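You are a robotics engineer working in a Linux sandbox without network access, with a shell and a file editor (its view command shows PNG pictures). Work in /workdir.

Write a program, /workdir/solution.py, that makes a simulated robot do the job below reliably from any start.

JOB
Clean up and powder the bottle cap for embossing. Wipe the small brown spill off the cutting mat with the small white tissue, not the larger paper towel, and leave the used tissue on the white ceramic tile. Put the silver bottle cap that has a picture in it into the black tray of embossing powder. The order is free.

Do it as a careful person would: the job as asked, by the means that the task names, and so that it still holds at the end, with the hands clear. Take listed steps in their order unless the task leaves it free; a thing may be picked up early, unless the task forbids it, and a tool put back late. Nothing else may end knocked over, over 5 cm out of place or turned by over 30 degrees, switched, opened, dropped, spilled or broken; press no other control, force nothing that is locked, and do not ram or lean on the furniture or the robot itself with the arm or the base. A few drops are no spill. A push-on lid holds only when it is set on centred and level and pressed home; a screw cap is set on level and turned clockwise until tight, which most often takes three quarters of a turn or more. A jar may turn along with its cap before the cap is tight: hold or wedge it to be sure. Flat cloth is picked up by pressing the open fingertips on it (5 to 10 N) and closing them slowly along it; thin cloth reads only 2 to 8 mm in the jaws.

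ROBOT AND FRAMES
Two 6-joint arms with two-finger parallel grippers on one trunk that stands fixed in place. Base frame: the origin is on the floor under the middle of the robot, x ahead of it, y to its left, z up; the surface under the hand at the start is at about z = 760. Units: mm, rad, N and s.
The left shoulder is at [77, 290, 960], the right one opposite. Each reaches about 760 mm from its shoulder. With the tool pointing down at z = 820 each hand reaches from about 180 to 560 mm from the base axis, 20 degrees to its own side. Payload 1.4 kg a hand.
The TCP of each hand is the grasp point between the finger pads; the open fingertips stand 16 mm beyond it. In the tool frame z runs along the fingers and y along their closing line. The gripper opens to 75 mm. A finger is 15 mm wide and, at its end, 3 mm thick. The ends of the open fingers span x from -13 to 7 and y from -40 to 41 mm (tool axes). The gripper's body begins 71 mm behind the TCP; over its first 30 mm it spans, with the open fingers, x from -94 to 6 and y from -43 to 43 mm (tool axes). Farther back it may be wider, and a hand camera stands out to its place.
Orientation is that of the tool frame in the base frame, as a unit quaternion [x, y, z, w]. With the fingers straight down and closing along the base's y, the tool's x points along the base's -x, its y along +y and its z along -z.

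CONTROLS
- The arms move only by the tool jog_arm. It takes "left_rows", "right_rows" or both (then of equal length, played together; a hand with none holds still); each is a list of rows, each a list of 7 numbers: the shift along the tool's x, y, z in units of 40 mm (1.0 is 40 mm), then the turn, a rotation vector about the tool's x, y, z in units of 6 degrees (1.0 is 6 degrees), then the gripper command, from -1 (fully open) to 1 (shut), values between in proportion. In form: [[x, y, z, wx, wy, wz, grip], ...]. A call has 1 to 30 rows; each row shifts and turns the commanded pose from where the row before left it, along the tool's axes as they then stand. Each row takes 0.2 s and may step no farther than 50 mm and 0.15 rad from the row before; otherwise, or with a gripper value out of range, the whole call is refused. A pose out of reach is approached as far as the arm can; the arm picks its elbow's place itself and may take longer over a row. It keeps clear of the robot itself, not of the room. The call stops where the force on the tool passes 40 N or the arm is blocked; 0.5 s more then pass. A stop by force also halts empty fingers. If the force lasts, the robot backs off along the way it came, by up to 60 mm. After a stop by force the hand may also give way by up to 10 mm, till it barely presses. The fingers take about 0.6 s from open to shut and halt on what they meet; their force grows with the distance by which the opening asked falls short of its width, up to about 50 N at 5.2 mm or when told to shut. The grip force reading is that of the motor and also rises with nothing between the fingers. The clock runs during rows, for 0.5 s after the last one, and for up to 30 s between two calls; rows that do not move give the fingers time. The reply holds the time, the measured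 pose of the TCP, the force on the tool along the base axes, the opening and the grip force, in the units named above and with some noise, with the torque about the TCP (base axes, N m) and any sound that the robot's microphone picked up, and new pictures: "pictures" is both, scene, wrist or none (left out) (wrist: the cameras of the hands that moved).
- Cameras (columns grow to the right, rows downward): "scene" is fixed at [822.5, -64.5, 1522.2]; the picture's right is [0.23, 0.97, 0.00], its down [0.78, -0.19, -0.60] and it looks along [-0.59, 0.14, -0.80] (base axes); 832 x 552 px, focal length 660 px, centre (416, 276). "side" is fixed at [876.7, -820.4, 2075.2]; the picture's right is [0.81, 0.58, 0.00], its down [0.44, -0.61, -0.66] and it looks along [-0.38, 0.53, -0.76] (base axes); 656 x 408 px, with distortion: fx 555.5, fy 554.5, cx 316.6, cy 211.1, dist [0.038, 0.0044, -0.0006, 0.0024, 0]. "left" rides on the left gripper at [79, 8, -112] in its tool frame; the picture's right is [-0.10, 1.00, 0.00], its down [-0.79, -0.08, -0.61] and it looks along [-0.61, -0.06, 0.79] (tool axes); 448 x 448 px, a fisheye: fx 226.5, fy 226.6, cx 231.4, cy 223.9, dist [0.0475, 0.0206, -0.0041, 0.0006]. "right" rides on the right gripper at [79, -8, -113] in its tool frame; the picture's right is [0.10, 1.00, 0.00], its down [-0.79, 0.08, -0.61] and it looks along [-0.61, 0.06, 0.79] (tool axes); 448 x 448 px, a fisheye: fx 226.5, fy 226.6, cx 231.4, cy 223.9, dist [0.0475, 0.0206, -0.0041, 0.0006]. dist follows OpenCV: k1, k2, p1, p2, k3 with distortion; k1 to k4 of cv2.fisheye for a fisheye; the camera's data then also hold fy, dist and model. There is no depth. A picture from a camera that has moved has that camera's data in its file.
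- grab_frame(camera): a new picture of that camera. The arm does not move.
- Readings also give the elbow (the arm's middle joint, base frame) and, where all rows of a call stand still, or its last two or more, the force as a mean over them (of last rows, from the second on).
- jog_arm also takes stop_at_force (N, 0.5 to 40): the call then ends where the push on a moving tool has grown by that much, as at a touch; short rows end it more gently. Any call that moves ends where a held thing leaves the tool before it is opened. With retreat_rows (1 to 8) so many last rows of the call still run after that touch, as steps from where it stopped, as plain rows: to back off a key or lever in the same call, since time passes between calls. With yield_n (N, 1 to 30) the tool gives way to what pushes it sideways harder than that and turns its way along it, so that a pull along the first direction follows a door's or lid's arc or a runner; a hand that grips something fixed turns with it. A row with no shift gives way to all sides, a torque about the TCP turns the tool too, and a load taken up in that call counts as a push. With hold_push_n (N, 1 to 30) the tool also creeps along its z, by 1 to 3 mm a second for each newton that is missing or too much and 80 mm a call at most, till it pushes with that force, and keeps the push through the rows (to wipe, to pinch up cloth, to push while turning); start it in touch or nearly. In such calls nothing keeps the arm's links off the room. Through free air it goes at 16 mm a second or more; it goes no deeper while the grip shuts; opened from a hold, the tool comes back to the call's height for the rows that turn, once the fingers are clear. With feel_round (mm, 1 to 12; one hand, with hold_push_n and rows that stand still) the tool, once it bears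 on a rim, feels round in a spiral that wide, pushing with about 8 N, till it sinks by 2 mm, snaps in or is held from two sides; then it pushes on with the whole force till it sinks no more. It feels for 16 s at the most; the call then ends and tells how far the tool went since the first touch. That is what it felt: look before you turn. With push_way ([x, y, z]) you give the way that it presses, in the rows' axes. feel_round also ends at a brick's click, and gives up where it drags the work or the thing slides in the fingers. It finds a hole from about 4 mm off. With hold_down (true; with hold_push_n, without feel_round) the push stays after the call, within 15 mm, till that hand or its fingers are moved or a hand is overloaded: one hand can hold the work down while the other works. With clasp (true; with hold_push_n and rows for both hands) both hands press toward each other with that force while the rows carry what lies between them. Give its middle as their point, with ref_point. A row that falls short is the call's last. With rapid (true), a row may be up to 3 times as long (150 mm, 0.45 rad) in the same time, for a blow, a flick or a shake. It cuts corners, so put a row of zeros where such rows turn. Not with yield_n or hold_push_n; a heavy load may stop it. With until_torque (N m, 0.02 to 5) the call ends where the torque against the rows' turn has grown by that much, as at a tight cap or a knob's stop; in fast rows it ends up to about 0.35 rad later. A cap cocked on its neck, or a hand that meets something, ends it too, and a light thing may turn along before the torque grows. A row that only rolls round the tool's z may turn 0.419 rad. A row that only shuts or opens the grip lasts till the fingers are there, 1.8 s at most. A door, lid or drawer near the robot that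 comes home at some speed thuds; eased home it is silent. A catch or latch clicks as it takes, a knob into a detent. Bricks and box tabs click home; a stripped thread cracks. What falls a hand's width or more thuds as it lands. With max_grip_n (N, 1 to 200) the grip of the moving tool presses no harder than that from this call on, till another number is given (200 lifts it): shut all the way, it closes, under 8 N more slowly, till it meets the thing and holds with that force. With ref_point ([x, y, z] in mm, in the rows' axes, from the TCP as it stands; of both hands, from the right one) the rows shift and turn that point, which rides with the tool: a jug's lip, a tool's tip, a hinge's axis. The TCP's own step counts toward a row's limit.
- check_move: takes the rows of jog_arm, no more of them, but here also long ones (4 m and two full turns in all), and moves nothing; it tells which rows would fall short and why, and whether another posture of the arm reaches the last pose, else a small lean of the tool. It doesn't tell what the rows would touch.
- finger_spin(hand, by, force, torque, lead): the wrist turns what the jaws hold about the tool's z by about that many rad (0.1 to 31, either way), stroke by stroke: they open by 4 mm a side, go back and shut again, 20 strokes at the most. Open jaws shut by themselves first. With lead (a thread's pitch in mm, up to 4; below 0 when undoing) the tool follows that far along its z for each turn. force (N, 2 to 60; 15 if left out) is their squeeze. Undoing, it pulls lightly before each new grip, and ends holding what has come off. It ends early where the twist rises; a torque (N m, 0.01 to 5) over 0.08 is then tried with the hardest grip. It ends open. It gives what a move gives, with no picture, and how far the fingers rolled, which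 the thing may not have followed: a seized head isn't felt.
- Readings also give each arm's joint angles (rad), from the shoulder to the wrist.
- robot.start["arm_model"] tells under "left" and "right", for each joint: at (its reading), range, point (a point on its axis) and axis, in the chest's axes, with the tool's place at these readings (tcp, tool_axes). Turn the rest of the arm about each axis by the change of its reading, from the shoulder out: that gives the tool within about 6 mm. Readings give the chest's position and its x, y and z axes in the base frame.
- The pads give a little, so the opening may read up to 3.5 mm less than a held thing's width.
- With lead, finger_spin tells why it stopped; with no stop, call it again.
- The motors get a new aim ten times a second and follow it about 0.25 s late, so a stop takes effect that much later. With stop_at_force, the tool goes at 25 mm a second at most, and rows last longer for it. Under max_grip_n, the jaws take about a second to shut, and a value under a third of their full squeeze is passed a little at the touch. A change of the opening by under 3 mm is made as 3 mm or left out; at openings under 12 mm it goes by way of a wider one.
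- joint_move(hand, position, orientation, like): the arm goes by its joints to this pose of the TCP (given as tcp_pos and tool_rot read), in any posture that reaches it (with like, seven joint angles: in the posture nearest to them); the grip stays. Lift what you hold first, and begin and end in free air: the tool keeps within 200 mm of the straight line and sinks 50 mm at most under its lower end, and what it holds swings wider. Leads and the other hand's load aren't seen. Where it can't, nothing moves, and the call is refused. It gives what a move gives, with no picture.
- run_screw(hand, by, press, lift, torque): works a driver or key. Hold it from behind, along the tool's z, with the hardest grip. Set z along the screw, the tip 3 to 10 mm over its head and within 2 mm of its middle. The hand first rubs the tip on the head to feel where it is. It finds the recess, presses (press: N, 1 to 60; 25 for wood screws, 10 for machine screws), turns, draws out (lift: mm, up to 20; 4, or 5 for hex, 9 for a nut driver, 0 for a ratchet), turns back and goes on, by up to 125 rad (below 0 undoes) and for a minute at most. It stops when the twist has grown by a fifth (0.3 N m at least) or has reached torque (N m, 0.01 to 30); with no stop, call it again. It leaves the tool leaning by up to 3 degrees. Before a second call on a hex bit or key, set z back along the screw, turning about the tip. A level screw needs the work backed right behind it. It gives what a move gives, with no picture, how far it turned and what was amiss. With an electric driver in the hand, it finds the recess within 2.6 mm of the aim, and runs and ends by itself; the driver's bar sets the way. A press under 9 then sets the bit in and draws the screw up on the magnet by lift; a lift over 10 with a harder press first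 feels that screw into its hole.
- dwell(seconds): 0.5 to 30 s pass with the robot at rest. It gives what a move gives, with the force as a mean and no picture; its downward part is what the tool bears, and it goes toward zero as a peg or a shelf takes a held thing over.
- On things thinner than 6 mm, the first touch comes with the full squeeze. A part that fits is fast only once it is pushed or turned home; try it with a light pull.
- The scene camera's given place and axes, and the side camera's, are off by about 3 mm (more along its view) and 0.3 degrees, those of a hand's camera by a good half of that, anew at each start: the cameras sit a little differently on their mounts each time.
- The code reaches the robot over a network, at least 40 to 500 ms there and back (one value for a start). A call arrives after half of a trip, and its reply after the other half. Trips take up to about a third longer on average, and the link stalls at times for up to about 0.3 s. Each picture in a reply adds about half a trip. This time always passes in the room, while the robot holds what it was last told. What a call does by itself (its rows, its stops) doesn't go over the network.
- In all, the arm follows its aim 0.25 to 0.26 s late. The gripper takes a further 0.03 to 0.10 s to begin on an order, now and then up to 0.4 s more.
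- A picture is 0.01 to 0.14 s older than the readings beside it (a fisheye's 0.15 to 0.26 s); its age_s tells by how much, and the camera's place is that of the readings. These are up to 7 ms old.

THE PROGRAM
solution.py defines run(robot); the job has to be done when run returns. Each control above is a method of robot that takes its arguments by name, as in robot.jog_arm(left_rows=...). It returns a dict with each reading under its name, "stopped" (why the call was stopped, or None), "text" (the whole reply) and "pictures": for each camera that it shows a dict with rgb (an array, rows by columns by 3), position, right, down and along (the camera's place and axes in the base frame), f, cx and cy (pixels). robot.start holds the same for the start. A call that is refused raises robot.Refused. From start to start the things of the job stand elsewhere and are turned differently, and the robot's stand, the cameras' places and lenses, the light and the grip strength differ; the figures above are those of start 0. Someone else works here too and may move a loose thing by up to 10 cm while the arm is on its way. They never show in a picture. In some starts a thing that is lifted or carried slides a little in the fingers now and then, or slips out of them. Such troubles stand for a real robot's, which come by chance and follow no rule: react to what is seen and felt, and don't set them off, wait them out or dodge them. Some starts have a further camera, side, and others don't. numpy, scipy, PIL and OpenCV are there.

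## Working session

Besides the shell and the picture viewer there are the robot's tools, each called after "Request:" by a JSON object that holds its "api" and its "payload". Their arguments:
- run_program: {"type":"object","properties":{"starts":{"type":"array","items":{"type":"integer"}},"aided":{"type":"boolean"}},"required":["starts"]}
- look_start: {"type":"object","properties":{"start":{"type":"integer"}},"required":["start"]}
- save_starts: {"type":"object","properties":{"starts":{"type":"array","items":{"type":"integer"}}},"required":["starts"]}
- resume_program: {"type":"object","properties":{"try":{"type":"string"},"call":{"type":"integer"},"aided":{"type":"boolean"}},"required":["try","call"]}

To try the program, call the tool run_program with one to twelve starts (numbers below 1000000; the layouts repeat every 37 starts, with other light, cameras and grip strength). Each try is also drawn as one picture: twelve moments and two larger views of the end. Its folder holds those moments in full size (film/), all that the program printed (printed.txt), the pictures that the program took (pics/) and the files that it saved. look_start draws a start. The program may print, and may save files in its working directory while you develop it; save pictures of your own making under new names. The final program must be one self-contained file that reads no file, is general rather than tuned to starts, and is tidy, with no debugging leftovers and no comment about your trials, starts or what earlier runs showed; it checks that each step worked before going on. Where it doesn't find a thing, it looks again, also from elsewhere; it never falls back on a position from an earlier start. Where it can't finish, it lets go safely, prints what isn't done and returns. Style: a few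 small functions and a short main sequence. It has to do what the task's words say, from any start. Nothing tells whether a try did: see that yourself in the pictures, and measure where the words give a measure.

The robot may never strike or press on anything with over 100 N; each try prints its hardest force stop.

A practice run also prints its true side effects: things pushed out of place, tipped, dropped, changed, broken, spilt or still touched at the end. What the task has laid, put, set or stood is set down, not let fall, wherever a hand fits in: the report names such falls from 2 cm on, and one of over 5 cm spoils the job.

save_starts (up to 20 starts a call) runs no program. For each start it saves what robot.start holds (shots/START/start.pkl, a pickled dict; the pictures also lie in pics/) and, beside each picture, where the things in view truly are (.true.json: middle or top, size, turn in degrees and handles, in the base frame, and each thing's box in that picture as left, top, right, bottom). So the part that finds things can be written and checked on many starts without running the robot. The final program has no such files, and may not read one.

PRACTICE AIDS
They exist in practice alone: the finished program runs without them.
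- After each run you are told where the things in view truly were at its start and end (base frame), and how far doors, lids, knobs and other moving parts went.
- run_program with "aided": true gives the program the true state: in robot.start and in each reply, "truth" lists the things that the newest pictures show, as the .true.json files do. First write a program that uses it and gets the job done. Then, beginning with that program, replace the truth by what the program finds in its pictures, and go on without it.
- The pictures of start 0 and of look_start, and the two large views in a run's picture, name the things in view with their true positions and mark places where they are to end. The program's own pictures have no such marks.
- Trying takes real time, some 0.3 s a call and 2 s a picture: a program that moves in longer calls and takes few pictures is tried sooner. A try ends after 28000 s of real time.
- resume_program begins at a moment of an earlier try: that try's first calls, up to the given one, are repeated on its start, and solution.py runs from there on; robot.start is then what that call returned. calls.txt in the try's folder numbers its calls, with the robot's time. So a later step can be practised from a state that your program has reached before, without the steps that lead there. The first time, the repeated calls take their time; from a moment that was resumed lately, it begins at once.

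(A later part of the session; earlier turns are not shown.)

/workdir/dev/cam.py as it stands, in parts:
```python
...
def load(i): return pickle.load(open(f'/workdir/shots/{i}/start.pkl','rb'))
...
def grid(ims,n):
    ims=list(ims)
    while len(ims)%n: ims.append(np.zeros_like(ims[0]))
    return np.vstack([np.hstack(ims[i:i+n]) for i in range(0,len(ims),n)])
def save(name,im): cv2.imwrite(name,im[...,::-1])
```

Request:
{"api": "run_program", "payload": {"starts": [0,25], "aided": true}}

```text
start 0: the program ran to its end; ended at 39 s after 23 calls; force stops 0; side effects: none; picture: runs/004_start0/film.png
truly, at the start (base frame, mm): small tissue middle [565.0, -39.0, 763.0], its own corners [[529.0, -29.0, 762.0], [546.0, -71.0, 762.0], [601.0, -49.0, 762.0], [585.0, -7.0, 762.0]], 100% lying open; ceramic tile top [300.0, -100.0, 767.0], turned -93.0 degrees; picture bottle cap middle [523.0, 26.0, 764.0], turned -7.0 degrees; powder tray middle [466.0, 165.0, 783.0], turned -1.0 degrees; ceramic tile middle [300.0, -100.0, 763.0], turned -90.0 degrees; punch lever middle [588.0, -222.0, 797.0], turned to -0.0 degrees (shut 0.0, open 14.0); circle punch middle [583.0, -193.0, 787.0], turned 78.0 degrees; tweezers middle [478.0, -408.0, 764.0], turned 0.0 degrees; tweezers leaf middle [480.0, -414.0, 764.0], turned to -0.0 degrees (shut 0.0, open 5.0); blank bottle cap middle [637.0, -222.0, 776.0], turned -90.0 degrees; ink pad lid middle [662.0, 2.0, 775.0], turned 59.0 degrees; embossing ink pad middle [662.0, 2.0, 768.0], turned 59.0 degrees; wooden block middle [670.0, -236.0, 768.0], turned -12.0 degrees
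truly, at the end (base frame, mm): small tissue middle [565.0, -39.0, 763.0], its own corners [[530.0, -29.0, 762.0], [546.0, -71.0, 762.0], [601.0, -49.0, 762.0], [585.0, -7.0, 762.0]], 100% lying open; ceramic tile top [300.0, -100.0, 767.0], turned -93.0 degrees; picture bottle cap middle [523.0, 26.0, 764.0], turned -7.0 degrees; powder tray middle [466.0, 165.0, 783.0], turned -1.0 degrees; circle punch middle [583.0, -193.0, 787.0], turned 78.0 degrees; punch lever middle [588.0, -222.0, 797.0], turned to -0.0 degrees (shut 0.0, open 14.0); blank bottle cap middle [637.0, -222.0, 776.0], turned -90.0 degrees; ink pad lid middle [662.0, 2.0, 775.0], turned 59.0 degrees; embossing ink pad middle [662.0, 2.0, 768.0], turned 59.0 degrees; ceramic tile middle [300.0, -100.0, 763.0], turned -90.0 degrees; wooden block middle [670.0, -236.0, 768.0], turned -12.0 degrees; cutting mat middle [701.0, 0.0, 761.0], turned -90.0 degrees; utility lighter middle [802.0, -78.0, 772.0], turned -90.0 degrees; lighter trigger middle [773.0, -84.0, 773.0], slid to -0.0 (shut 0.0, open 8.0); craft pin middle [763.0, -155.0, 763.0], turned -48.0 degrees; paper towel middle [779.0, -30.0, 762.0], its own corners [[796.0, 50.0, 762.0], [704.0, -64.0, 762.0], [762.0, -110.0, 762.0], [853.0, 4.0, 762.0]], 100% lying open
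truly, parts that move: punch lever turns from 0 (shut) to 14 (open) degrees: -0 at the start, -0 to -0 on the way, -0 at the end; tweezers leaf turns from 0 (shut) to 5 (open) degrees: -0 at the start, -0 to -0 on the way, -0 at the end; lighter trigger slides from 0 (shut) to 8 (open) mm: -0 at the start, -0 to -0 on the way, -0 at the end

left_joint angles: [0.534, 0.26, 0.0, 1.47, 1.414, 1.562, 0.531]
left_elbow: [136.1, 255.1, 1215.0]
right_tcp_pos: [511.1, -90.3, 800.2]
right_tool_rot: [-0.209, 0.945, 0.058, 0.245]
right_wrist_force: [-0.7, -0.9, 0.7]
right_moment: [0.02, 0.02, 0.03]
right_finger_gap: 36.1
right_gripper_force: 0.1
right_joint angles: [0.433, 0.744, 0.0, 1.576, 0.314, 1.562, 0.0]
right_elbow: [239.8, -216.9, 1153.9]
right joints allow a turn about the tool's z of: [2.094, -2.094]
chest position: [-0.1, 0.1, 960.0]
chest axes: [[1.0, 0.0, 0.0], [0.0, 1.0, 0.0], [0.0, 0.0, 1.0]]
stopped in row 4 (right hand): the force on the tool changed by as much as was asked; the commanded pose now lies on the row's line, as far along as the tool got
 17 zero       t=27.3 cmd [515. -89. 740.] [24.9 30.   0. ] err [-3.9 -1.3 60.2] [ 0.2 -0.8  0.4] F [-0.5  0.  -0.1] gap 36.1 0.1 
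 18 push       t=31.0 cmd [515. -89. 740.] [24.9 30.   0. ] err [-1.6 -0.3 37.8] [ 0.1 -0.2  0.4] F [-4.5 -2.5  9.3] gap 36.1 0.1 
time: 31.0
left_tcp_pos: [307.1, 126.2, 995.8]
left_tool_rot: [0.002, 1.0, -0.004, -0.003]
left_wrist_force: [0.1, 0.5, -0.2]
left_mean force: [-0.03, 0.09, 0.03]
left_moment: [0.01, 0.03, -0.02]
left_finger_gap: 75.0
left_gripper_force: 0.1
left_joint angles: [0.534, 0.26, 0.0, 1.47, 1.414, 1.562, 0.531]
left_elbow: [136.1, 255.1, 1215.0]
right_tcp_pos: [513.4, -89.3, 777.8]
right_tool_rot: [-0.208, 0.944, 0.059, 0.25]
right_wrist_force: [-4.5, -2.5, 9.3]
right_mean force: [-0.96, -0.65, 5.18]
right_moment: [0.08, 0.11, 0.06]
right_finger_gap: 36.1
right_gripper_force: 0.1
right_joint angles: [0.433, 0.789, 0.0, 1.599, 0.234, 1.562, 0.0]
right_elbow: [247.9, -213.0, 1146.0]
right joints allow a turn about the tool's z of: [2.094, -2.094]
chest position: [-0.3, 0.1, 960.0]
chest axes: [[1.0, 0.0, 0.0002], [0.0, 1.0, 0.0], [-0.0002, 0.0, 1.0]]
 19 zero       t=32.4 cmd [515. -89. 740.] [24.9 30.   0. ] err [-1.6 -0.3 38. ] [ 0.1 -0.2  0.4] F [-2.5 -1.8  8.6] gap 36.1 0.0 
 20 up10       t=34.0 cmd [515. -89. 750.] [24.9 30.   0. ] err [-2.   0.2 28.5] [ 0.2 -0.2  0.4] F [ 0.1 -1.   4.4] gap 36.1 0.0 
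 21 up10       t=35.5 cmd [515. -89. 760.] [24.9 30.   0. ] err [-1.8 -0.2 19. ] [ 0.1 -0.2  0.4] F [1.2 0.3 0. ] gap 36.1 0.0 
 22 up10       t=37.1 cmd [515. -89. 770.] [24.9 30.   0. ] err [-6.  -2.   9.5] [ 0.1 -1.4  0.4] F [ 0.9 -1.1 -2.2] gap 36.1 0.1 
 23 up10       t=38.7 cmd [515. -89. 780.] [24.9 30.   0. ] err [-8.4 -3.3  7.3] [ 0.1 -2.   0.4] F [-0.8 -1.  -2. ] gap 36.1 0.1

start 25: the program ran to its end; ended at 40 s after 23 calls; force stops 0; side effects: none; picture: runs/004_start25/film.png
truly, at the start (base frame, mm): small tissue middle [615.0, -39.0, 763.0], its own corners [[579.0, -29.0, 762.0], [596.0, -71.0, 762.0], [651.0, -49.0, 762.0], [635.0, -7.0, 762.0]], 100% lying open; ceramic tile top [350.0, -100.0, 767.0], turned -93.0 degrees; picture bottle cap middle [583.0, 15.0, 764.0], turned -45.0 degrees; powder tray middle [542.0, 156.0, 783.0], turned 137.0 degrees; ceramic tile middle [350.0, -100.0, 763.0], turned -90.0 degrees; punch lever middle [638.0, -222.0, 797.0], turned to -0.0 degrees (shut 0.0, open 14.0); circle punch middle [633.0, -193.0, 787.0], turned 78.0 degrees; tweezers middle [528.0, -408.0, 764.0], turned 0.0 degrees; tweezers leaf middle [530.0, -414.0, 764.0], turned to -0.0 degrees (shut 0.0, open 5.0)
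truly, at the end (base frame, mm): small tissue middle [615.0, -39.0, 763.0], its own corners [[580.0, -29.0, 762.0], [596.0, -71.0, 762.0], [651.0, -49.0, 762.0], [635.0, -7.0, 762.0]], 100% lying open; ceramic tile top [350.0, -100.0, 767.0], turned -93.0 degrees; picture bottle cap middle [583.0, 15.0, 764.0], turned -45.0 degrees; powder tray middle [542.0, 156.0, 783.0], turned 137.0 degrees; circle punch middle [633.0, -193.0, 787.0], turned 78.0 degrees; punch lever middle [638.0, -222.0, 797.0], turned to -0.0 degrees (shut 0.0, open 14.0); ink pad lid middle [712.0, 2.0, 775.0], turned 59.0 degrees; embossing ink pad middle [712.0, 2.0, 768.0], turned 59.0 degrees; blank bottle cap middle [687.0, -222.0, 776.0], turned -90.0 degrees; ceramic tile middle [350.0, -100.0, 763.0], turned -90.0 degrees; cutting mat middle [751.0, 0.0, 761.0], turned -90.0 degrees; wooden block middle [720.0, -236.0, 768.0], turned -12.0 degrees; lighter safety switch middle [778.0, -73.0, 772.0], slid to 0.0 (shut 0.0, open 5.0); utility lighter middle [852.0, -78.0, 772.0], turned -90.0 degrees; lighter trigger middle [823.0, -84.0, 773.0], slid to -0.0 (shut 0.0, open 8.0); craft pin middle [813.0, -156.0, 763.0], turned -48.0 degrees
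truly, parts that move: punch lever turns from 0 (shut) to 14 (open) degrees: -0 at the start, -0 to -0 on the way, -0 at the end; tweezers leaf turns from 0 (shut) to 5 (open) degrees: -0 at the start, -0 to -0 on the way, -0 at the end; lighter safety switch slides from 0 (shut) to 5 (open) mm: 0 at the start, 0 to 0 on the way, 0 at the end; lighter trigger slides from 0 (shut) to 8 (open) mm: -0 at the start, -0 to -0 on the way, -0 at the end
_gripper_force: 0.1
left_joint angles: [0.466, 0.138, 0.0, 1.614, 1.384, 1.566, 0.464]
left_elbow: [110.1, 275.1, 1221.0]
right_tcp_pos: [563.6, -88.3, 799.6]
right_tool_rot: [-0.191, 0.948, 0.053, 0.251]
right_wrist_force: [5.5, 1.3, 0.0]
right_moment: [0.03, 0.0, 0.0]
right_finger_gap: 36.0
right_gripper_force: 0.1
right_joint angles: [0.396, 0.918, 0.0, 1.258, 0.445, 1.566, 0.0]
right_elbow: [272.0, -211.1, 1119.9]
right joints allow a turn about the tool's z of: [2.094, -2.094]
chest position: [-0.0, 0.0, 960.0]
chest axes: [[1.0, 0.0, 0.0], [0.0, 1.0, 0.0], [0.0, 0.0, 1.0]]
stopped in row 2 (right hand): the force on the tool changed by as much as was asked; the commanded pose now lies on the row's line, as far along as the tool got
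 17 zero       t=28.1 cmd [565. -89. 740.] [22.7 30.   0. ] err [-2.4  0.2 56.2] [ 0.2 -0.1  0.2] F [ 3.4  1.4 -1.2] gap 36.0 0.0 
 18 push       t=31.9 cmd [565. -89. 740.] [22.7 30.   0. ] err [ 1.   1.5 40. ] [0.1 0.7 0.2] F [-1.4 -1.6  7.6] gap 36.0 0.0 
time: 31.9
left_tcp_pos: [292.1, 160.4, 995.7]
left_tool_rot: [0.001, 1.0, -0.003, 0.001]
left_wrist_force: [0.0, -0.5, 0.6]
left_mean force: [0.04, -0.05, 0.1]
left_moment: [-0.01, 0.02, -0.03]
left_finger_gap: 75.0
left_gripper_force: 0.1
left_joint angles: [0.466, 0.138, 0.0, 1.614, 1.384, 1.566, 0.464]
left_elbow: [110.1, 275.1, 1221.0]
right_tcp_pos: [566.0, -87.5, 780.0]
right_tool_rot: [-0.19, 0.945, 0.054, 0.259]
right_wrist_force: [-1.4, -1.6, 7.6]
right_mean force: [-1.52, -0.74, 4.57]
right_moment: [-0.01, 0.19, 0.02]
right_finger_gap: 36.0
right_gripper_force: 0.0
right_joint angles: [0.396, 0.949, 0.0, 1.29, 0.367, 1.566, 0.0]
right_elbow: [276.0, -208.9, 1113.9]
right joints allow a turn about the tool's z of: [2.094, -2.094]
chest position: [-0.2, 0.0, 960.0]
chest axes: [[1.0, 0.0, 0.0002], [0.0, 1.0, 0.0], [-0.0002, 0.0, 1.0]]
 19 zero       t=33.3 cmd [565. -89. 740.] [22.7 30.   0. ] err [ 1.   1.5 40. ] [0.1 0.7 0.2] F [-3.1 -1.   8.5] gap 36.0 0.0 
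 20 up10       t=34.9 cmd [565. -89. 750.] [22.7 30.   0. ] err [ 0.9  1.2 30.6] [0.1 0.8 0.3] F [1.7 0.4 5. ] gap 36.0 0.0 
 21 up10       t=36.5 cmd [565. -89. 760.] [22.7 30.   0. ] err [ 0.9  1.8 21.2] [0.1 0.8 0.3] F [2.  1.  1.7] gap 36.0 0.2 
 22 up10       t=38.2 cmd [565. -89. 770.] [22.7 30.   0. ] err [ 0.8  1.5 11.7] [0.1 0.8 0.3] F [ 0.  -0.7 -1.1] gap 36.0 0.0 
 23 up10       t=39.8 cmd [565. -89. 780.] [22.7 30.   0. ] err [-5.8 -1.4  3.3] [ 0.1 -1.3  0.2] F [-0.5 -0.2 -2.3] gap 36.0 0.0
```

```bash
cd /workdir/dev; for s in 0 25; do grep -E '^ *[0-9]+ ' ../runs/004_start$s/printed.txt | head -16 | cut -c1-170; python3 reg0.py ../runs/004_start$s; done; python3 -c "
from cam import *
L=pickle.load(open('../runs/004_start0/log.pkl','rb'))
ims=[]
for k in (3,6,8,11):
    tag,n,p,R,r=L[k-1]; ims.append(cv2.resize(r['pictures'][n]['rgb'][150:240,170:300],None,fx=5,fy=5,interpolation=cv2.INTER_CUBIC))
save('h.png',grid(ims,2))
"
```

```text
  1 high       t=2.2 cmd [ 455. -109.  900.] [24.9 30.   0. ] err [0.9 1.6 5.4] [-0.   0.5 -0.2] F [-2.2 -0.5  0.1] gap 75.0 0.1 
  2 over       t=3.6 cmd [515. -89. 850.] [24.9 30.   0. ] err [-2.6  0.5  2.4] [-0.1 -0.1 -0.2] F [-7.8 -3.1 -0.4] gap 36.1 0.0 
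  3 z810       t=5.8 cmd [515. -89. 810.] [24.9 30.   0. ] err [1.9 1.7 7.9] [-0.1  0.6 -0.2] F [0.7 0.8 2.1] gap 36.1 0.1 
  4 z790       t=7.5 cmd [515. -89. 790.] [24.9 30.   0. ] err [2.6 1.7 7.8] [-0.1  0.5 -0.2] F [0.1 0.3 2.3] gap 36.1 0.1 
  5 z780       t=9.1 cmd [515. -89. 780.] [24.9 30.   0. ] err [2.1 1.2 7.5] [-0.1  0.5 -0.2] F [-0.2  0.1  1.7] gap 36.1 0.0 
  6 z772       t=10.5 cmd [515. -89. 772.] [24.9 30.   0. ] err [2.7 1.6 6.9] [-0.2  0.3 -0.1] F [-0.3 -0.3  1.3] gap 36.1 0.1 
  7 z764       t=11.9 cmd [515. -89. 764.] [24.9 30.   0. ] err [ 2.9  1.5 14.4] [-0.2  0.3 -0.1] F [-1.4 -0.3  5.7] gap 36.1 0.1 
  8 z756       t=13.3 cmd [515. -89. 756.] [24.9 30.   0. ] err [ 2.7  1.9 21.9] [-0.1  0.5 -0.2] F [-1.5 -0.9 10.7] gap 36.1 0.0 
  9 z748       t=14.7 cmd [515. -89. 748.] [24.9 30.   0. ] err [ 2.6  2.1 29.3] [0.1 0.5 0.3] F [-4.6 -2.7 13.6] gap 36.1 0.1 
 10 z740       t=16.0 cmd [515. -89. 740.] [24.9 30.   0. ] err [ 2.5  2.4 36.8] [0.1 0.6 0.4] F [-6.4 -2.3 16.7] gap 36.1 0.0 
 11 z732       t=17.4 cmd [515. -89. 732.] [24.9 30.   0. ] err [ 2.5  2.9 44.4] [0.2 0.5 0.6] F [-9.6 -4.6 19.6] gap 36.1 0.1 
 12 z750       t=19.2 cmd [515. -89. 750.] [24.9 30.   0. ] err [ 2.4  2.9 27.1] [0.3 0.5 0.6] F [-2.9 -1.8 12.1] gap 36.1 0.0 
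 13 z770       t=21.0 cmd [515. -89. 770.] [24.9 30.   0. ] err [2.6 2.4 8.5] [0.2 0.5 0.6] F [-0.6 -1.   2.4] gap 36.1 0.1 
 14 z790       t=22.8 cmd [515. -89. 790.] [24.9 30.   0. ] err [-3.3 -0.8 -9.4] [ 0.2 -0.9  0.4] F [ 2.3  0.9 -2.2] gap 36.1 0.0 
 15 z810       t=24.6 cmd [515. -89. 810.] [24.9 30.   0. ] err [ -5.  -2. -10.] [ 0.1 -1.2  0.4] F [ 0.4 -0.8 -3.1] gap 36.1 0.1 
 16 stop       t=25.9 cmd [515. -89. 740.] [24.9 30.   0. ] err [-3.9 -1.3 60.2] [ 0.2 -0.8  0.4] F [-0.7 -0.9  0.7] gap 36.1 0.1 stopped in row 4 (right hand): the force
1 high right [ 455.9 -107.4  905.4] [-4.9  1.1  2.4] [-0.4 -0.6  1.3] 0.87
2 over right [512.4 -88.5 852.4] [-5.8 -0.1  1.5] [-0.5 -0.8  1.4] 0.91
3 z810 right [516.9 -87.3 817.9] [-3.5  0.4  0.8] [-0.6 -0.9  1.3] 0.91
4 z790 right [517.6 -87.3 797.8] [-3.4  0.   0.9] [-0.6 -0.9  1.3] 0.9
5 z780 right [517.1 -87.8 787.5] [-3.2  0.2  0.9] [-0.6 -0.9  1.3] 0.9
6 z772 right [517.7 -87.4 778.9] [-3.2  0.3  0.7] [-0.6 -0.9  1.3] 0.91
7 z764 right [517.9 -87.5 778.4] [-3.3 -0.3  1. ] [-0.6 -0.9  1.3] 0.91
8 z756 right [517.7 -87.1 777.9] [-3.1 -0.5  1.8] [-0.6 -0.9  1.3] 0.91
9 z748 right [517.6 -86.9 777.3] [-3.2 -0.7  2.1] [-0.5 -1.   1.3] 0.91
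10 z740 right [517.5 -86.6 776.8] [-2.7 -0.8  2.6] [-0.5 -1.   1.3] 0.91
11 z732 right [517.5 -86.1 776.4] [-3.1 -1.4  3. ] [-0.4 -1.   1.3] 0.91
12 z750 right [517.4 -86.1 777.1] [-2.8 -1.4  1.8] [-0.4 -1.   1.2] 0.91
13 z770 right [517.6 -86.6 778.5] [-3.1 -1.   0.6] [-0.5 -0.9  1.3] 0.91
14 z790 right [511.7 -89.8 780.6] [-3.1 -1.5  0. ] [-0.5 -0.8  1.2] 0.9
15 z810 right [510. -91. 800.] [-3.2 -1.4 -0.1] [-0.5 -0.9  1.2] 0.91
16 stop right [511.1 -90.3 800.2] [-2.7 -1.3  0.3] [-0.5 -0.9  1.2] 0.9
18 push right [513.4 -89.3 777.8] [-3.  -1.3  1.7] [-0.5 -1.   1.2] 0.91
20 up10 right [513.  -88.8 778.5] [-3.  -1.8  1.2] [-0.5 -1.   1.2] 0.91
21 up10 right [513.2 -89.2 779. ] [-2.9 -1.2  0.3] [-0.6 -0.9  1.2] 0.91
22 up10 right [509.  -91.  779.5] [-3.1 -1.6 -0.1] [-0.6 -0.9  1.2] 0.91
23 up10 right [506.6 -92.3 787.3] [-3.2 -1.6  0.1] [-0.6 -0.8  1.2] 0.91
  1 high       t=2.6 cmd [ 505. -109.  900.] [22.7 30.   0. ] err [-4.1 -1.6 -0.2] [-0.2 -0.3  0.1] F [-3.7 -2.8  2.3] gap 75.0 0.0 
  2 over       t=4.0 cmd [565. -89. 850.] [22.7 30.   0. ] err [-1.1  1.4  3.8] [0.1 0.5 0.1] F [-7.2 -2.8 -0.2] gap 36.0 0.1 
  3 z810       t=6.2 cmd [565. -89. 810.] [22.7 30.   0. ] err [0.1 1.9 9.2] [0.1 0.7 0.1] F [0.6 0.1 1.8] gap 36.0 0.1 
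  4 z790       t=8.1 cmd [565. -89. 790.] [22.7 30.   0. ] err [-0.1  2.6  9.3] [0.1 0.7 0.1] F [-0.6  0.2  1.3] gap 36.0 0.2 
  5 z780       t=9.7 cmd [565. -89. 780.] [22.7 30.   0. ] err [1.  2.6 8.4] [0.1 0.5 0.1] F [-0.9  0.   0.8] gap 36.0 0.0 
  6 z772       t=11.2 cmd [565. -89. 772.] [22.7 30.   0. ] err [0.8 2.8 9. ] [0.1 0.7 0.1] F [1.2 0.6 3.2] gap 36.0 0.1 
  7 z764       t=12.6 cmd [565. -89. 764.] [22.7 30.   0. ] err [ 0.9  2.2 16.7] [0.1 0.7 0.3] F [0.8 1.6 6.4] gap 36.0 0.0 
  8 z756       t=14.0 cmd [565. -89. 756.] [22.7 30.   0. ] err [ 1.   2.5 23.9] [0.2 0.7 0.4] F [0.  0.3 7.8] gap 36.0 0.1 
  9 z748       t=15.5 cmd [565. -89. 748.] [22.7 30.   0. ] err [ 1.   2.5 31.3] [0.2 0.7 0.4] F [-4.1 -1.5 11.7] gap 36.0 0.1 
 10 z740       t=16.9 cmd [565. -89. 740.] [22.7 30.   0. ] err [ 0.9  2.5 38.6] [0.2 0.7 0.7] F [-7.8 -3.9 13. ] gap 36.0 0.1 
 11 z732       t=18.3 cmd [565. -89. 732.] [22.7 30.   0. ] err [ 0.9  2.7 46.1] [0.4 0.7 0.7] F [-7.7 -4.1 16.7] gap 36.0 0.1 
 12 z750       t=20.2 cmd [565. -89. 750.] [22.7 30.   0. ] err [ 0.9  2.9 29.3] [0.4 0.7 0.9] F [-5.8 -2.8  9.9] gap 36.0 0.1 
 13 z770       t=22.0 cmd [565. -89. 770.] [22.7 30.   0. ] err [ 0.6  3.1 10.6] [0.5 0.7 0.7] F [-6.8 -2.8  2.3] gap 36.0 0.5 
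 14 z790       t=23.9 cmd [565. -89. 790.] [22.7 30.   0. ] err [-3.7  0.6 -8. ] [ 0.2 -0.9  0.4] F [-1.4 -1.3 -1.2] gap 36.0 0.1 
 15 z810       t=25.7 cmd [565. -89. 810.] [22.7 30.   0. ] err [ -4.2  -0.1 -10.6] [ 0.2 -1.   0.3] F [ 0.1  0.3 -2.2] gap 36.0 0.0 
 16 stop       t=26.7 cmd [565. -89. 740.] [22.7 30.   0. ] err [-1.4  0.7 59.6] [ 0.2 -0.3  0.3] F [5.5 1.3 0. ] gap 36.0 0.1 stopped in row 2 (right hand): the force on
1 high right [ 500.9 -110.6  899.8] [-6.2  0.6  3.7] [-1.1  0.6 -0.2] 0.81
2 over right [563.9 -87.6 853.8] [-5.5  2.1  3.3] [-1.3  0.1 -0.1] 0.91
3 z810 right [565.1 -87.1 819.2] [-4.3  2.6  1.7] [-1.3  0.  -0.1] 0.9
4 z790 right [564.9 -86.4 799.3] [-3.9  1.9  1.5] [-1.3  0.  -0.1] 0.9
5 z780 right [566.  -86.4 788.4] [-4.   2.1  1.6] [-1.3  0.1 -0.1] 0.9
6 z772 right [565.8 -86.2 781. ] [-4.   1.9  1.7] [-1.3  0.1 -0.1] 0.89
7 z764 right [565.9 -86.8 780.7] [-4.3  2.4  2.1] [-1.3  0.1 -0.1] 0.89
8 z756 right [566.  -86.5 779.9] [-4.3  1.9  2.5] [-1.3  0.1 -0.1] 0.89
9 z748 right [566.  -86.5 779.3] [-3.9  1.8  3.3] [-1.2  0.  -0.1] 0.9
10 z740 right [565.9 -86.5 778.6] [-4.2  2.1  3.7] [-1.2 -0.  -0.1] 0.9
11 z732 right [565.9 -86.3 778.1] [-4.   1.7  4.2] [-1.2  0.  -0.1] 0.89
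12 z750 right [565.9 -86.1 779.3] [-4.   1.3  3. ] [-1.2  0.1 -0.1] 0.89
13 z770 right [565.6 -85.9 780.6] [-3.7  1.   2. ] [-1.2  0.1 -0.1] 0.89
14 z790 right [561.3 -88.4 782. ] [-3.6  0.6  0.6] [-1.2  0.1 -0.2] 0.89
15 z810 right [560.8 -89.1 799.4] [-3.6  0.7  0.6] [-1.3  0.2 -0.2] 0.89
16 stop right [563.6 -88.3 799.6] [-4.3  0.7  1.4] [-1.3  0.4 -0.2] 0.89
18 push right [566.  -87.5 780. ] [-3.8  1.1  2.8] [-1.2  0.  -0.2] 0.9
20 up10 right [565.9 -87.8 780.6] [-4.   1.   1.8] [-1.3  0.1 -0.2] 0.9
21 up10 right [565.9 -87.2 781.2] [-3.8  0.8  1.3] [-1.3  0.1 -0.2] 0.9
22 up10 right [565.8 -87.5 781.7] [-3.6  1.2  0.8] [-1.3  0.1 -0.2] 0.89
23 up10 right [559.2 -90.4 783.3] [-3.8  0.6  0.6] [-1.3  0.2 -0.2] 0.88
```

View /workdir/dev/h.png

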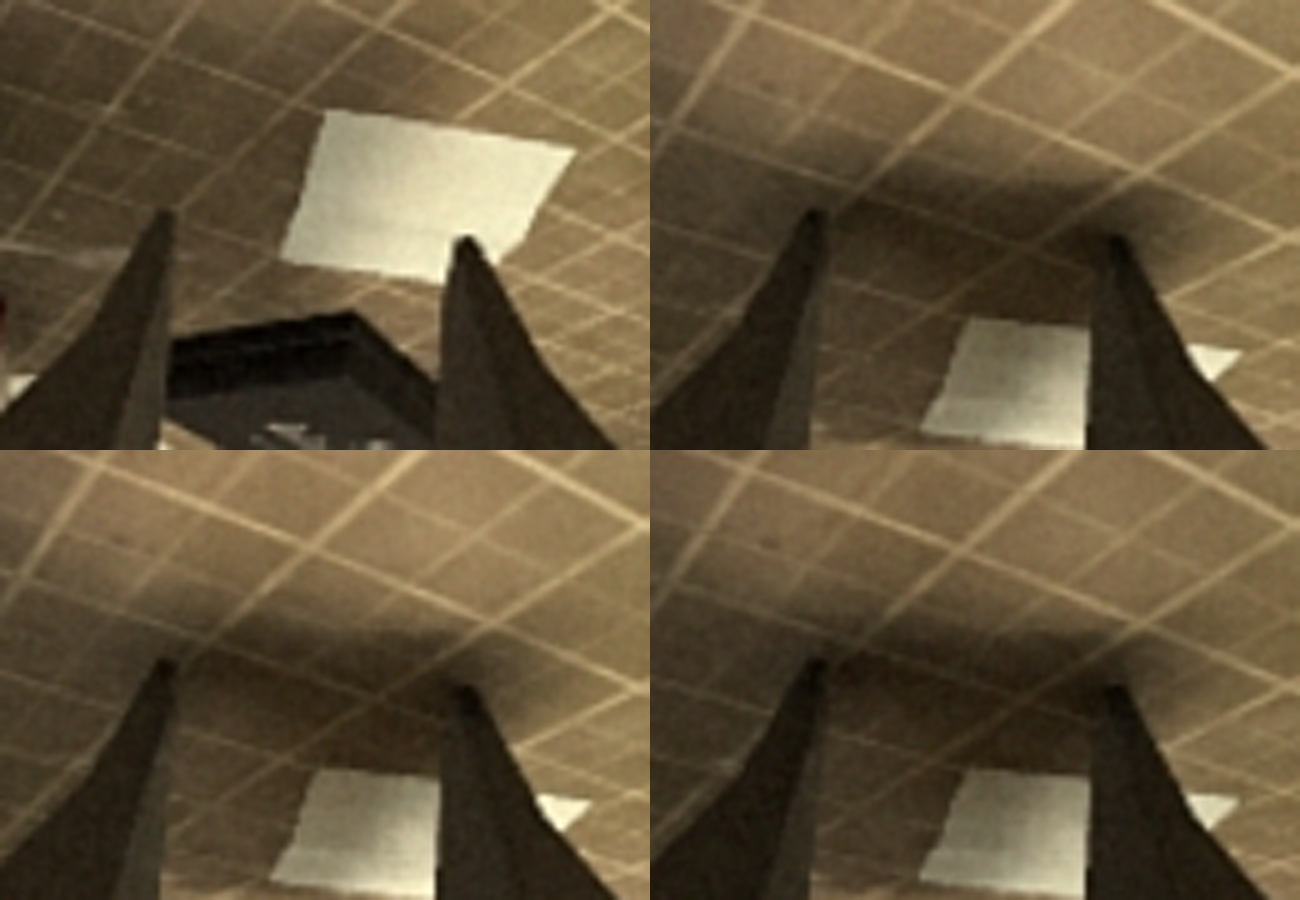

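```bash
cd /workdir/dev; cat > x2.py <<'E'
import pickle, time
import numpy as np, cv2
from scipy.spatial.transform import Rotation as Rot
np.set_printoptions(precision=1,suppress=True,linewidth=200)
LOG=[]; TXT=open('log.txt','w')
def log(*a): print(*a,file=TXT,flush=True)
def dump(): pickle.dump(LOG,open('log.pkl','wb'))
def pose(yaw,lean,roll=0):
    return Rot.from_euler('ZXY',[yaw,roll,180-lean],degrees=True).as_matrix()
def angles(R):
    a=Rot.from_matrix(R@np.diag([-1,1,-1.])).as_euler('ZXY',degrees=True); return np.array([a[0],-a[2],a[1]])
def project(pic, P):
    d=np.asarray(P,float)-pic['position']
    x,y,z=d@pic['right'],d@pic['down'],d@pic['along']
    k=pic.get('dist'); fy=pic.get('fy',pic['f'])
    if pic.get('model')=='fisheye':
        r=np.hypot(x,y)+1e-9; t=np.arctan2(r,z); t2=t*t
        s=t*(1+t2*(k[0]+t2*(k[1]+t2*(k[2]+t2*k[3]))))/r
        u,v=x*s,y*s
    else:
        z=np.maximum(z,1e-3); u,v=x/z,y/z
    return np.stack([pic['cx']+pic['f']*u,pic['cy']+fy*v],-1)
def top(pic,x0,x1,y0,y1,z=762,s=1.0):
    X,Y=np.meshgrid(np.arange(x0,x1,1/s),np.arange(y0,y1,1/s),indexing='ij')
    uv=project(pic,np.stack([X,Y,np.full_like(X,z)],-1)).astype(np.float32)
    return cv2.remap(pic['rgb'],uv[...,0],uv[...,1],cv2.INTER_CUBIC)
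def lines(rgb,sig=1.0):
    g=np.log(rgb.astype(np.float32).mean(-1)+8)
    d=np.clip(g-cv2.medianBlur((g*44).astype(np.uint8),9)/44.,-.12,.12).astype(np.float32)
    return cv2.GaussianBlur(d,(0,0),sig)-cv2.GaussianBlur(d,(0,0),6)
def moved(pic,x,piv):
    R=Rot.from_rotvec(x[3:]/100).as_matrix()
    q=dict(pic); q['position']=piv+R@(pic['position']-piv)+x[:3]
    for k in('right','down','along'): q[k]=R@pic[k]
    return q
def register(pic,ref,tcp,x0):
    c=(pic['position'][:2]*0.6+tcp[:2]*0.4).round()
    box=(c[0]-90,c[0]+90,c[1]-100,c[1]+100)
    x=x0.copy(); RT=top(ref,*box)
    for sig in (2.5,1.2):
        A=lines(RT,sig)
        for it in range(6):
            q=moved(pic,x,tcp); T=top(q,*box); B=lines(T,sig)
            ok=cv2.erode(((T.max(-1)>55)&(RT.max(-1)>55)).astype(np.uint8),np.ones((11,11)))>0
            gx,gy=np.gradient((A+B)/2)
            X,Y=np.meshgrid(np.arange(box[0],box[1]),np.arange(box[2],box[3]),indexing='ij')
            P=np.stack([X[ok],Y[ok],np.full(ok.sum(),762.)],-1); d=P-q['position']
            g=np.stack([gx[ok],gy[ok],-(gx[ok]*d[:,0]+gy[ok]*d[:,1])/d[:,2]],-1)
            J=np.hstack([g,np.cross(P-tcp-x[:3],g)/100])
            x+=np.linalg.lstsq(J,(B-A)[ok],rcond=None)[0]
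    return x,np.corrcoef(A[ok],B[ok])[0,1]
TIP=np.array([4,0,16.])
def tr(r,name):
    t=[t for t in r.get('truth',[]) if t['name']==name and 'centre' in t]
    return t[0] if t else None
class Hand:
    def __init__(s,robot,name,ref):
        s.robot,s.name,s.ref=robot,name,ref; s.r=robot.start; s.x=np.zeros(6); s.p,s.R=s.read(); s.g=-1.
    def read(s):
        R=Rot.from_quat(s.r[s.name+'_tool_rot']).as_matrix()
        return np.array(s.r[s.name+'_tcp_pos'],float)+R@TIP,R
    def true(s):
        R=Rot.from_rotvec(s.x[3:]/100).as_matrix()@Rot.from_quat(s.r[s.name+'_tool_rot']).as_matrix()
        return np.array(s.r[s.name+'_tcp_pos'],float)+s.x[:3]+R@TIP,R
    def call(s,rows,tag='',reg=True,**kw):
        s.r=s.robot.jog_arm(**{s.name+'_rows':rows},**kw); n=s.name; c=0
        if n in s.r['pictures']:
            tcp=np.array(s.r[n+'_tcp_pos'])
            if reg:
                x,c=register(s.r['pictures'][n],s.ref,tcp,s.x)
                if c>0.6: s.x=x
            s.pic=s.r['pictures'][n]=moved(s.r['pictures'][n],s.x,tcp)
        LOG.append((tag,s.name,s.p.copy(),s.R.copy(),s.r))
        p,R=s.true()
        log(f"{len(LOG):3d} {tag:7s} t={s.r['time']:.0f} at",p,angles(R),'lag',s.read()[0]-s.p,f'c={c:.2f} F',np.array(s.r[n+'_wrist_force']),'gap',s.r[n+'_finger_gap'],s.r[n+'_gripper_force'],s.r['stopped'] or '')
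        return s.r
    def go(s,p=None,R=None,gap=None,step=25,turn=5,tag='',hold=0,n=None,**kw):
        p=s.p if p is None else np.array(p,float); R=s.R if R is None else R
        g0=s.g
        if gap is not None: s.g=1-2*gap/75
        w=Rot.from_matrix(s.R.T@R).as_rotvec(); d=p-s.p
        n=n or max(1,int(np.ceil(max(np.linalg.norm(d)/step,np.degrees(np.linalg.norm(w))/turn))))
        rows=[]; dR=Rot.from_rotvec(w/n).as_matrix()
        for i in range(n):
            Ri=s.R@Rot.from_rotvec(w*i/n).as_matrix()
            rows.append([*((Ri.T@d/n+TIP-dR@TIP)/40),*(np.degrees(w)/n/6),g0+(s.g-g0)*(i+1)/n])
        rows+=[[0]*6+[s.g]]*hold
        s.p,s.R=p,R
        return s.call([[float(x) for x in r] for r in rows],tag,**kw)
    def to(s,p,R,**kw):
        p0,R0=s.true()
        return s.go(s.p+p-p0,R@R0.T@s.R,**kw)
def blob(pic,c,z=763,kind='white'):
    T=top(pic,c[0]-50,c[0]+50,c[1]-50,c[1]+50,z).astype(float)
    b=np.median(T.reshape(-1,3),0)
    m=(T[...,2]>1.5*b[2]) if kind=='white' else (T[...,2]<.5*b[2])&(T[...,0]>1.5*T[...,1])
    m=cv2.morphologyEx(m.astype(np.uint8),cv2.MORPH_CLOSE,np.ones((3,3)))
    cs=cv2.findContours(m,cv2.RETR_EXTERNAL,cv2.CHAIN_APPROX_NONE)[0]
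    k=max(cs,key=lambda k:cv2.pointPolygonTest(k,(50,50),True)); M=cv2.moments(k)
    return np.array([c[0]-50+M['m01']/M['m00'],c[1]-50+M['m10']/M['m00'],762])
E
cat > e3.py <<'E'
def run(robot):
  try:
    ref=robot.start['pictures']['scene']
    t=np.array(tr(robot.start,'small tissue')['centre'])
    h=Hand(robot,'right',ref); up=np.array([0,0,1.])
    R=pose(22,30 if t[0]<600 else 36)
    h.go(t+[-60,-20,130],R,gap=32,tag='high',pictures='wrist')
    h.go(t+up*70,tag='over',pictures='wrist')
    P=blob(h.pic,t); log(P)
    for z in (35,18,8): h.to(P+up*z,R,tag=f'z{z}',step=8,pictures='wrist')
    h.go(h.p-up*28,step=6,tag='press',hold=3,pictures='both')
    for g in (22,12): h.go(gap=g,n=5,tag='close',pictures='wrist')
    h.go(gap=0,n=6,hold=3,tag='close',pictures='both')
    h.go(h.p+up*50,step=8,tag='lift',pictures='both')
    h.go(h.p+up*40,step=8,tag='lift',pictures='both'); log(tr(h.r,'small tissue'))
    S=t+[-115,20,-1]
    h.go(S+up*70,tag='overS',pictures='both')
    S=blob(h.pic,S,762,'brown'); log(S)
    for z in (35,18): h.to(S+up*z,R,tag=f'z{z}',step=8,pictures='wrist')
    h.go(h.p-up*30,step=6,tag='press',hold=3,pictures='both')
    h.go(h.p+up*70,step=8,tag='lift',pictures='both')
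    h.go(h.p-up*70,step=8,tag='press',hold=3,pictures='wrist')
    for d in (20,-40,20): h.go(h.p+d*R[:,1],step=6,tag='wipe',pictures='wrist')
    h.go(h.p+up*70,step=8,tag='lift',pictures='both'); log(tr(h.r,'small tissue'))
    h.go(h.p+[-40,-40,40],tag='away',pictures='both')
  finally: dump()
E
cat x2.py e3.py > ../solution.py
cat > show.py <<'E'
from cam import *
import sys
L=pickle.load(open(glob.glob('../runs/'+sys.argv[1])[0]+'/log.pkl','rb'))
ims=[]
for k in sys.argv[3:]:
    tag,n,p,R,r=L[int(k)-1]
    if sys.argv[2]=='h': im=r['pictures'][n]['rgb'][90:250,150:320]
    else:
        pic=r['pictures']['scene']; u,v=project(pic,r[n+'_tcp_pos']).astype(int)+200; im=np.pad(pic['rgb'],((200,200),(200,200),(0,0)))[v-60:v+100,u-85:u+85]
    im=cv2.resize(im,None,fx=2,fy=2,interpolation=cv2.INTER_CUBIC)
    cv2.putText(im,f'{k} {tag}',(3,18),0,0.6,(255,255,0),2); ims.append(im)
save('h.png',grid(ims,4))
E
```

```text
(no output)
```

Request:
{"api": "run_program", "payload": {"starts": [3], "aided": true}}

```text
start 3: the program ran to its end; ended at 57 s after 22 calls; force stops 0; side effects: wipe is still touched; wipe was laid on the spill, not wiped over it; picture: runs/005_start3/film.png
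truly, at the start (base frame, mm): small tissue middle [565.0, -39.0, 763.0], its own corners [[529.0, -29.0, 762.0], [546.0, -71.0, 762.0], [601.0, -49.0, 762.0], [585.0, -7.0, 762.0]], 100% lying open; ceramic tile top [300.0, -100.0, 767.0], turned -93.0 degrees; picture bottle cap middle [569.0, 52.0, 764.0], turned 103.0 degrees; powder tray middle [494.0, 290.0, 783.0], turned 6.0 degrees; ceramic tile middle [300.0, -100.0, 763.0], turned -90.0 degrees; circle punch middle [583.0, -193.0, 787.0], turned 78.0 degrees; punch lever middle [588.0, -222.0, 797.0], turned to -0.0 degrees (shut 0.0, open 14.0); teaspoon middle [502.0, 470.0, 768.0], turned 0.0 degrees
truly, at the end (base frame, mm): small tissue middle [406.0, -56.0, 855.0], its own corners [[384.0, -48.0, 865.0], [392.0, -73.0, 855.0], [427.0, -59.0, 850.0], [422.0, -37.0, 861.0]], 33% lying open; ceramic tile top [300.0, -100.0, 767.0], turned -93.0 degrees; picture bottle cap middle [569.0, 52.0, 764.0], turned 103.0 degrees; powder tray middle [494.0, 290.0, 783.0], turned 6.0 degrees; ceramic tile middle [300.0, -100.0, 763.0], turned -90.0 degrees; circle punch middle [583.0, -193.0, 787.0], turned 78.0 degrees; punch lever middle [588.0, -222.0, 797.0], turned to -0.0 degrees (shut 0.0, open 14.0); ink pad lid middle [662.0, 2.0, 775.0], turned 59.0 degrees; embossing ink pad middle [662.0, 2.0, 768.0], turned 59.0 degrees; blank bottle cap middle [637.0, -222.0, 776.0], turned -90.0 degrees; cutting mat middle [701.0, 0.0, 761.0], turned -90.0 degrees; wooden block middle [670.0, -236.0, 768.0], turned -12.0 degrees; lighter safety switch middle [728.0, -73.0, 772.0], slid to 0.0 (shut 0.0, open 5.0); utility lighter middle [802.0, -78.0, 772.0], turned -90.0 degrees; tweezers middle [478.0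, -408.0, 764.0], turned 0.0 degrees; tweezers leaf middle [480.0, -414.0, 764.0], turned to -0.0 degrees (shut 0.0, open 5.0)
truly, parts that move: punch lever turns from 0 (shut) to 14 (open) degrees: -0 at the start, -0 to -0 on the way, -0 at the end; lighter safety switch slides from 0 (shut) to 5 (open) mm: 0 at the start, 0 to 0 on the way, 0 at the end; lighter trigger slides from 0 (shut) to 8 (open) mm: -0 at the start, -0 to -0 on the way, -0 at the end; tweezers leaf turns from 0 (shut) to 5 (open) degrees: -0 at the start, -0 to -0 on the way, -0 at the end
```

```bash
cd /workdir/dev; cut -c1-330 ../runs/005_start3/log.txt; python3 show.py '005*' h 5 6 7 8 9 10 12 15 16 17 21 22
```

```text
  1 high    t=3 at [500.6 -58.2 895.9] [21.6 29.8  0.1] lag [-4.4  0.8  2.9] c=0.35 F [-5.3 -2.7 -0.3] gap 31.9 0.2 
  2 over    t=5 at [566.4 -38.6 836.6] [21.6 30.7  0.2] lag [1.4 0.4 3.6] c=0.34 F [-12.9  -6.7  -0.9] gap 31.9 0.0 
[571.4 -36.4 762. ]
  3 z35     t=7 at [575.1 -46.  799.6] [20.2 29.6  1.5] lag [ 0.9 -0.1  4.6] c=0.84 F [-8.8 -4.3  1. ] gap 31.9 0.1 
  4 z18     t=8 at [575.8 -39.8 782. ] [21.6 29.8  0.4] lag [3.7 0.1 8.3] c=0.88 F [-0.3 -0.3  2.8] gap 31.9 0.0 
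  5 z8      t=10 at [571.3 -36.3 767.7] [22.2 29.4  0.2] lag [4.6 0.2 8.1] c=0.86 F [ 0.2 -0.4  2.2] gap 31.9 0.0 
  6 press   t=12 at [579.4 -32.5 765.3] [22.1 31.9 -0.1] lag [11.9  4.6 32.7] c=0.79 F [-3.  -2.5  7.8] gap 32.0 0.3 
  7 close   t=15 at [582.2 -33.3 765.3] [22.  32.3 -1. ] lag [14.9  3.7 32.7] c=0.76 F [ 0.5 -0.2  7.4] gap 22.0 0.5 
  8 close   t=18 at [584.4 -34.5 765.3] [21.6 32.8 -1.4] lag [16.6  2.9 32.8] c=0.77 F [-1.7 -1.9  7.6] gap 10.3 0.0 
  9 close   t=27 at [586.5 -32.7 765.5] [21.9 33.3 -1. ] lag [18.8  4.8 33.3] c=0.77 F [-4.8 -3.2  6.8] gap 1.4 59.0 
 10 lift    t=29 at [565.8 -42.  768.7] [22.2 27.8 -1.3] lag [ -1.1  -5.3 -11.6] c=0.84 F [ 2.4  1.6 -2. ] gap 1.4 59.2 
 11 lift    t=31 at [566.  -41.4 807.4] [22.3 27.9 -1.1] lag [ -0.4  -4.7 -11.9] c=0.83 F [ 6.5  2.6 -3.3] gap 1.4 59.3 
{'name': 'small tissue', 'centre': [560.0, -40.0, 809.0], 'corners': [[582.0, -48.0, 799.0], [578.0, -20.0, 813.0], [537.0, -28.0, 817.0], [550.0, -61.0, 819.0]], 'top_z': 824.0, 'own_corners': [[537.0, -28.0, 817.0], [550.0, -61.0, 819.0], [582.0, -48.0, 799.0], [578.0, -20.0, 813.0]], 'lies_open': 0.42}
 12 overS   t=33 at [458.7 -34.2 823.4] [22.8 26.7 -0.1] lag [ 1.2 -2.2 -3.6] c=0.85 F [ 5.4  3.8 -0.5] gap 1.4 58.4 
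[456.6 -25.8 762. ]
 13 z35     t=35 at [457.3 -24.6 806.9] [22.  30.7  0.4] lag [2.9 0.2 4.9] c=0.81 F [ 4.8  2.2 -0.1] gap 1.4 59.0 
 14 z18     t=37 at [457.1 -23.9 783.4] [21.8 31.   0.1] lag [2.5 1.3 7.1] c=0.80 F [-0.4 -0.4  3. ] gap 1.4 58.9 
 15 press   t=40 at [458.4 -22.5 764.9] [21.6 31.6 -0.3] lag [ 4.6  2.5 18.2] c=0.77 F [-4.9 -4.3  8.6] gap 1.4 58.9 
 16 lift    t=43 at [452.4 -28.3 804.9] [21.9 28.9 -0.7] lag [-2.3 -3.3 -7.6] c=0.81 F [ 1.4 -0.5 -2.5] gap 1.4 59.2 
 17 press   t=46 at [458.4 -22.  765.3] [21.6 31.7 -0.5] lag [ 5.1  2.1 18.6] c=0.79 F [-2.2 -1.   7.9] gap 1.4 58.4 
 18 wipe    t=48 at [458.9 -21.6 765.1] [20.4 31.6 -3.4] lag [ 11.  -13.   18.6] c=0.79 F [-4.9 -7.7  8.4] gap 1.4 58.9 
 19 wipe    t=50 at [458.9 -21.9 764.8] [23.3 31.9  1.4] lag [-0.3 18.8 18.3] c=0.79 F [-0.1  5.3  6.8] gap 1.4 58.6 
 20 wipe    t=52 at [459.2 -21.5 765. ] [22.  32.2 -0.3] lag [ 5.4  3.7 18.4] c=0.78 F [-6.1 -4.7  8.4] gap 1.4 58.6 
 21 lift    t=55 at [452.9 -27.6 804. ] [22.2 28.9 -0.6] lag [-1.4 -2.8 -9.4] c=0.81 F [ 3.2  3.5 -3. ] gap 1.4 59.1 
{'name': 'small tissue', 'centre': [445.0, -25.0, 806.0], 'corners': [[466.0, -28.0, 801.0], [461.0, -6.0, 812.0], [423.0, -17.0, 816.0], [431.0, -42.0, 806.0]], 'top_z': 820.0, 'own_corners': [[423.0, -17.0, 816.0], [431.0, -42.0, 806.0], [466.0, -28.0, 801.0], [461.0, -6.0, 812.0]], 'lies_open': 0.33}
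 22 away    t=56 at [415.4 -60.7 852.3] [21.9 29.9 -0.3] lag [ 1.   4.1 -1.1] c=0.55 F [ 3.8  4.3 -0.4] gap 1.4 59.0 
```

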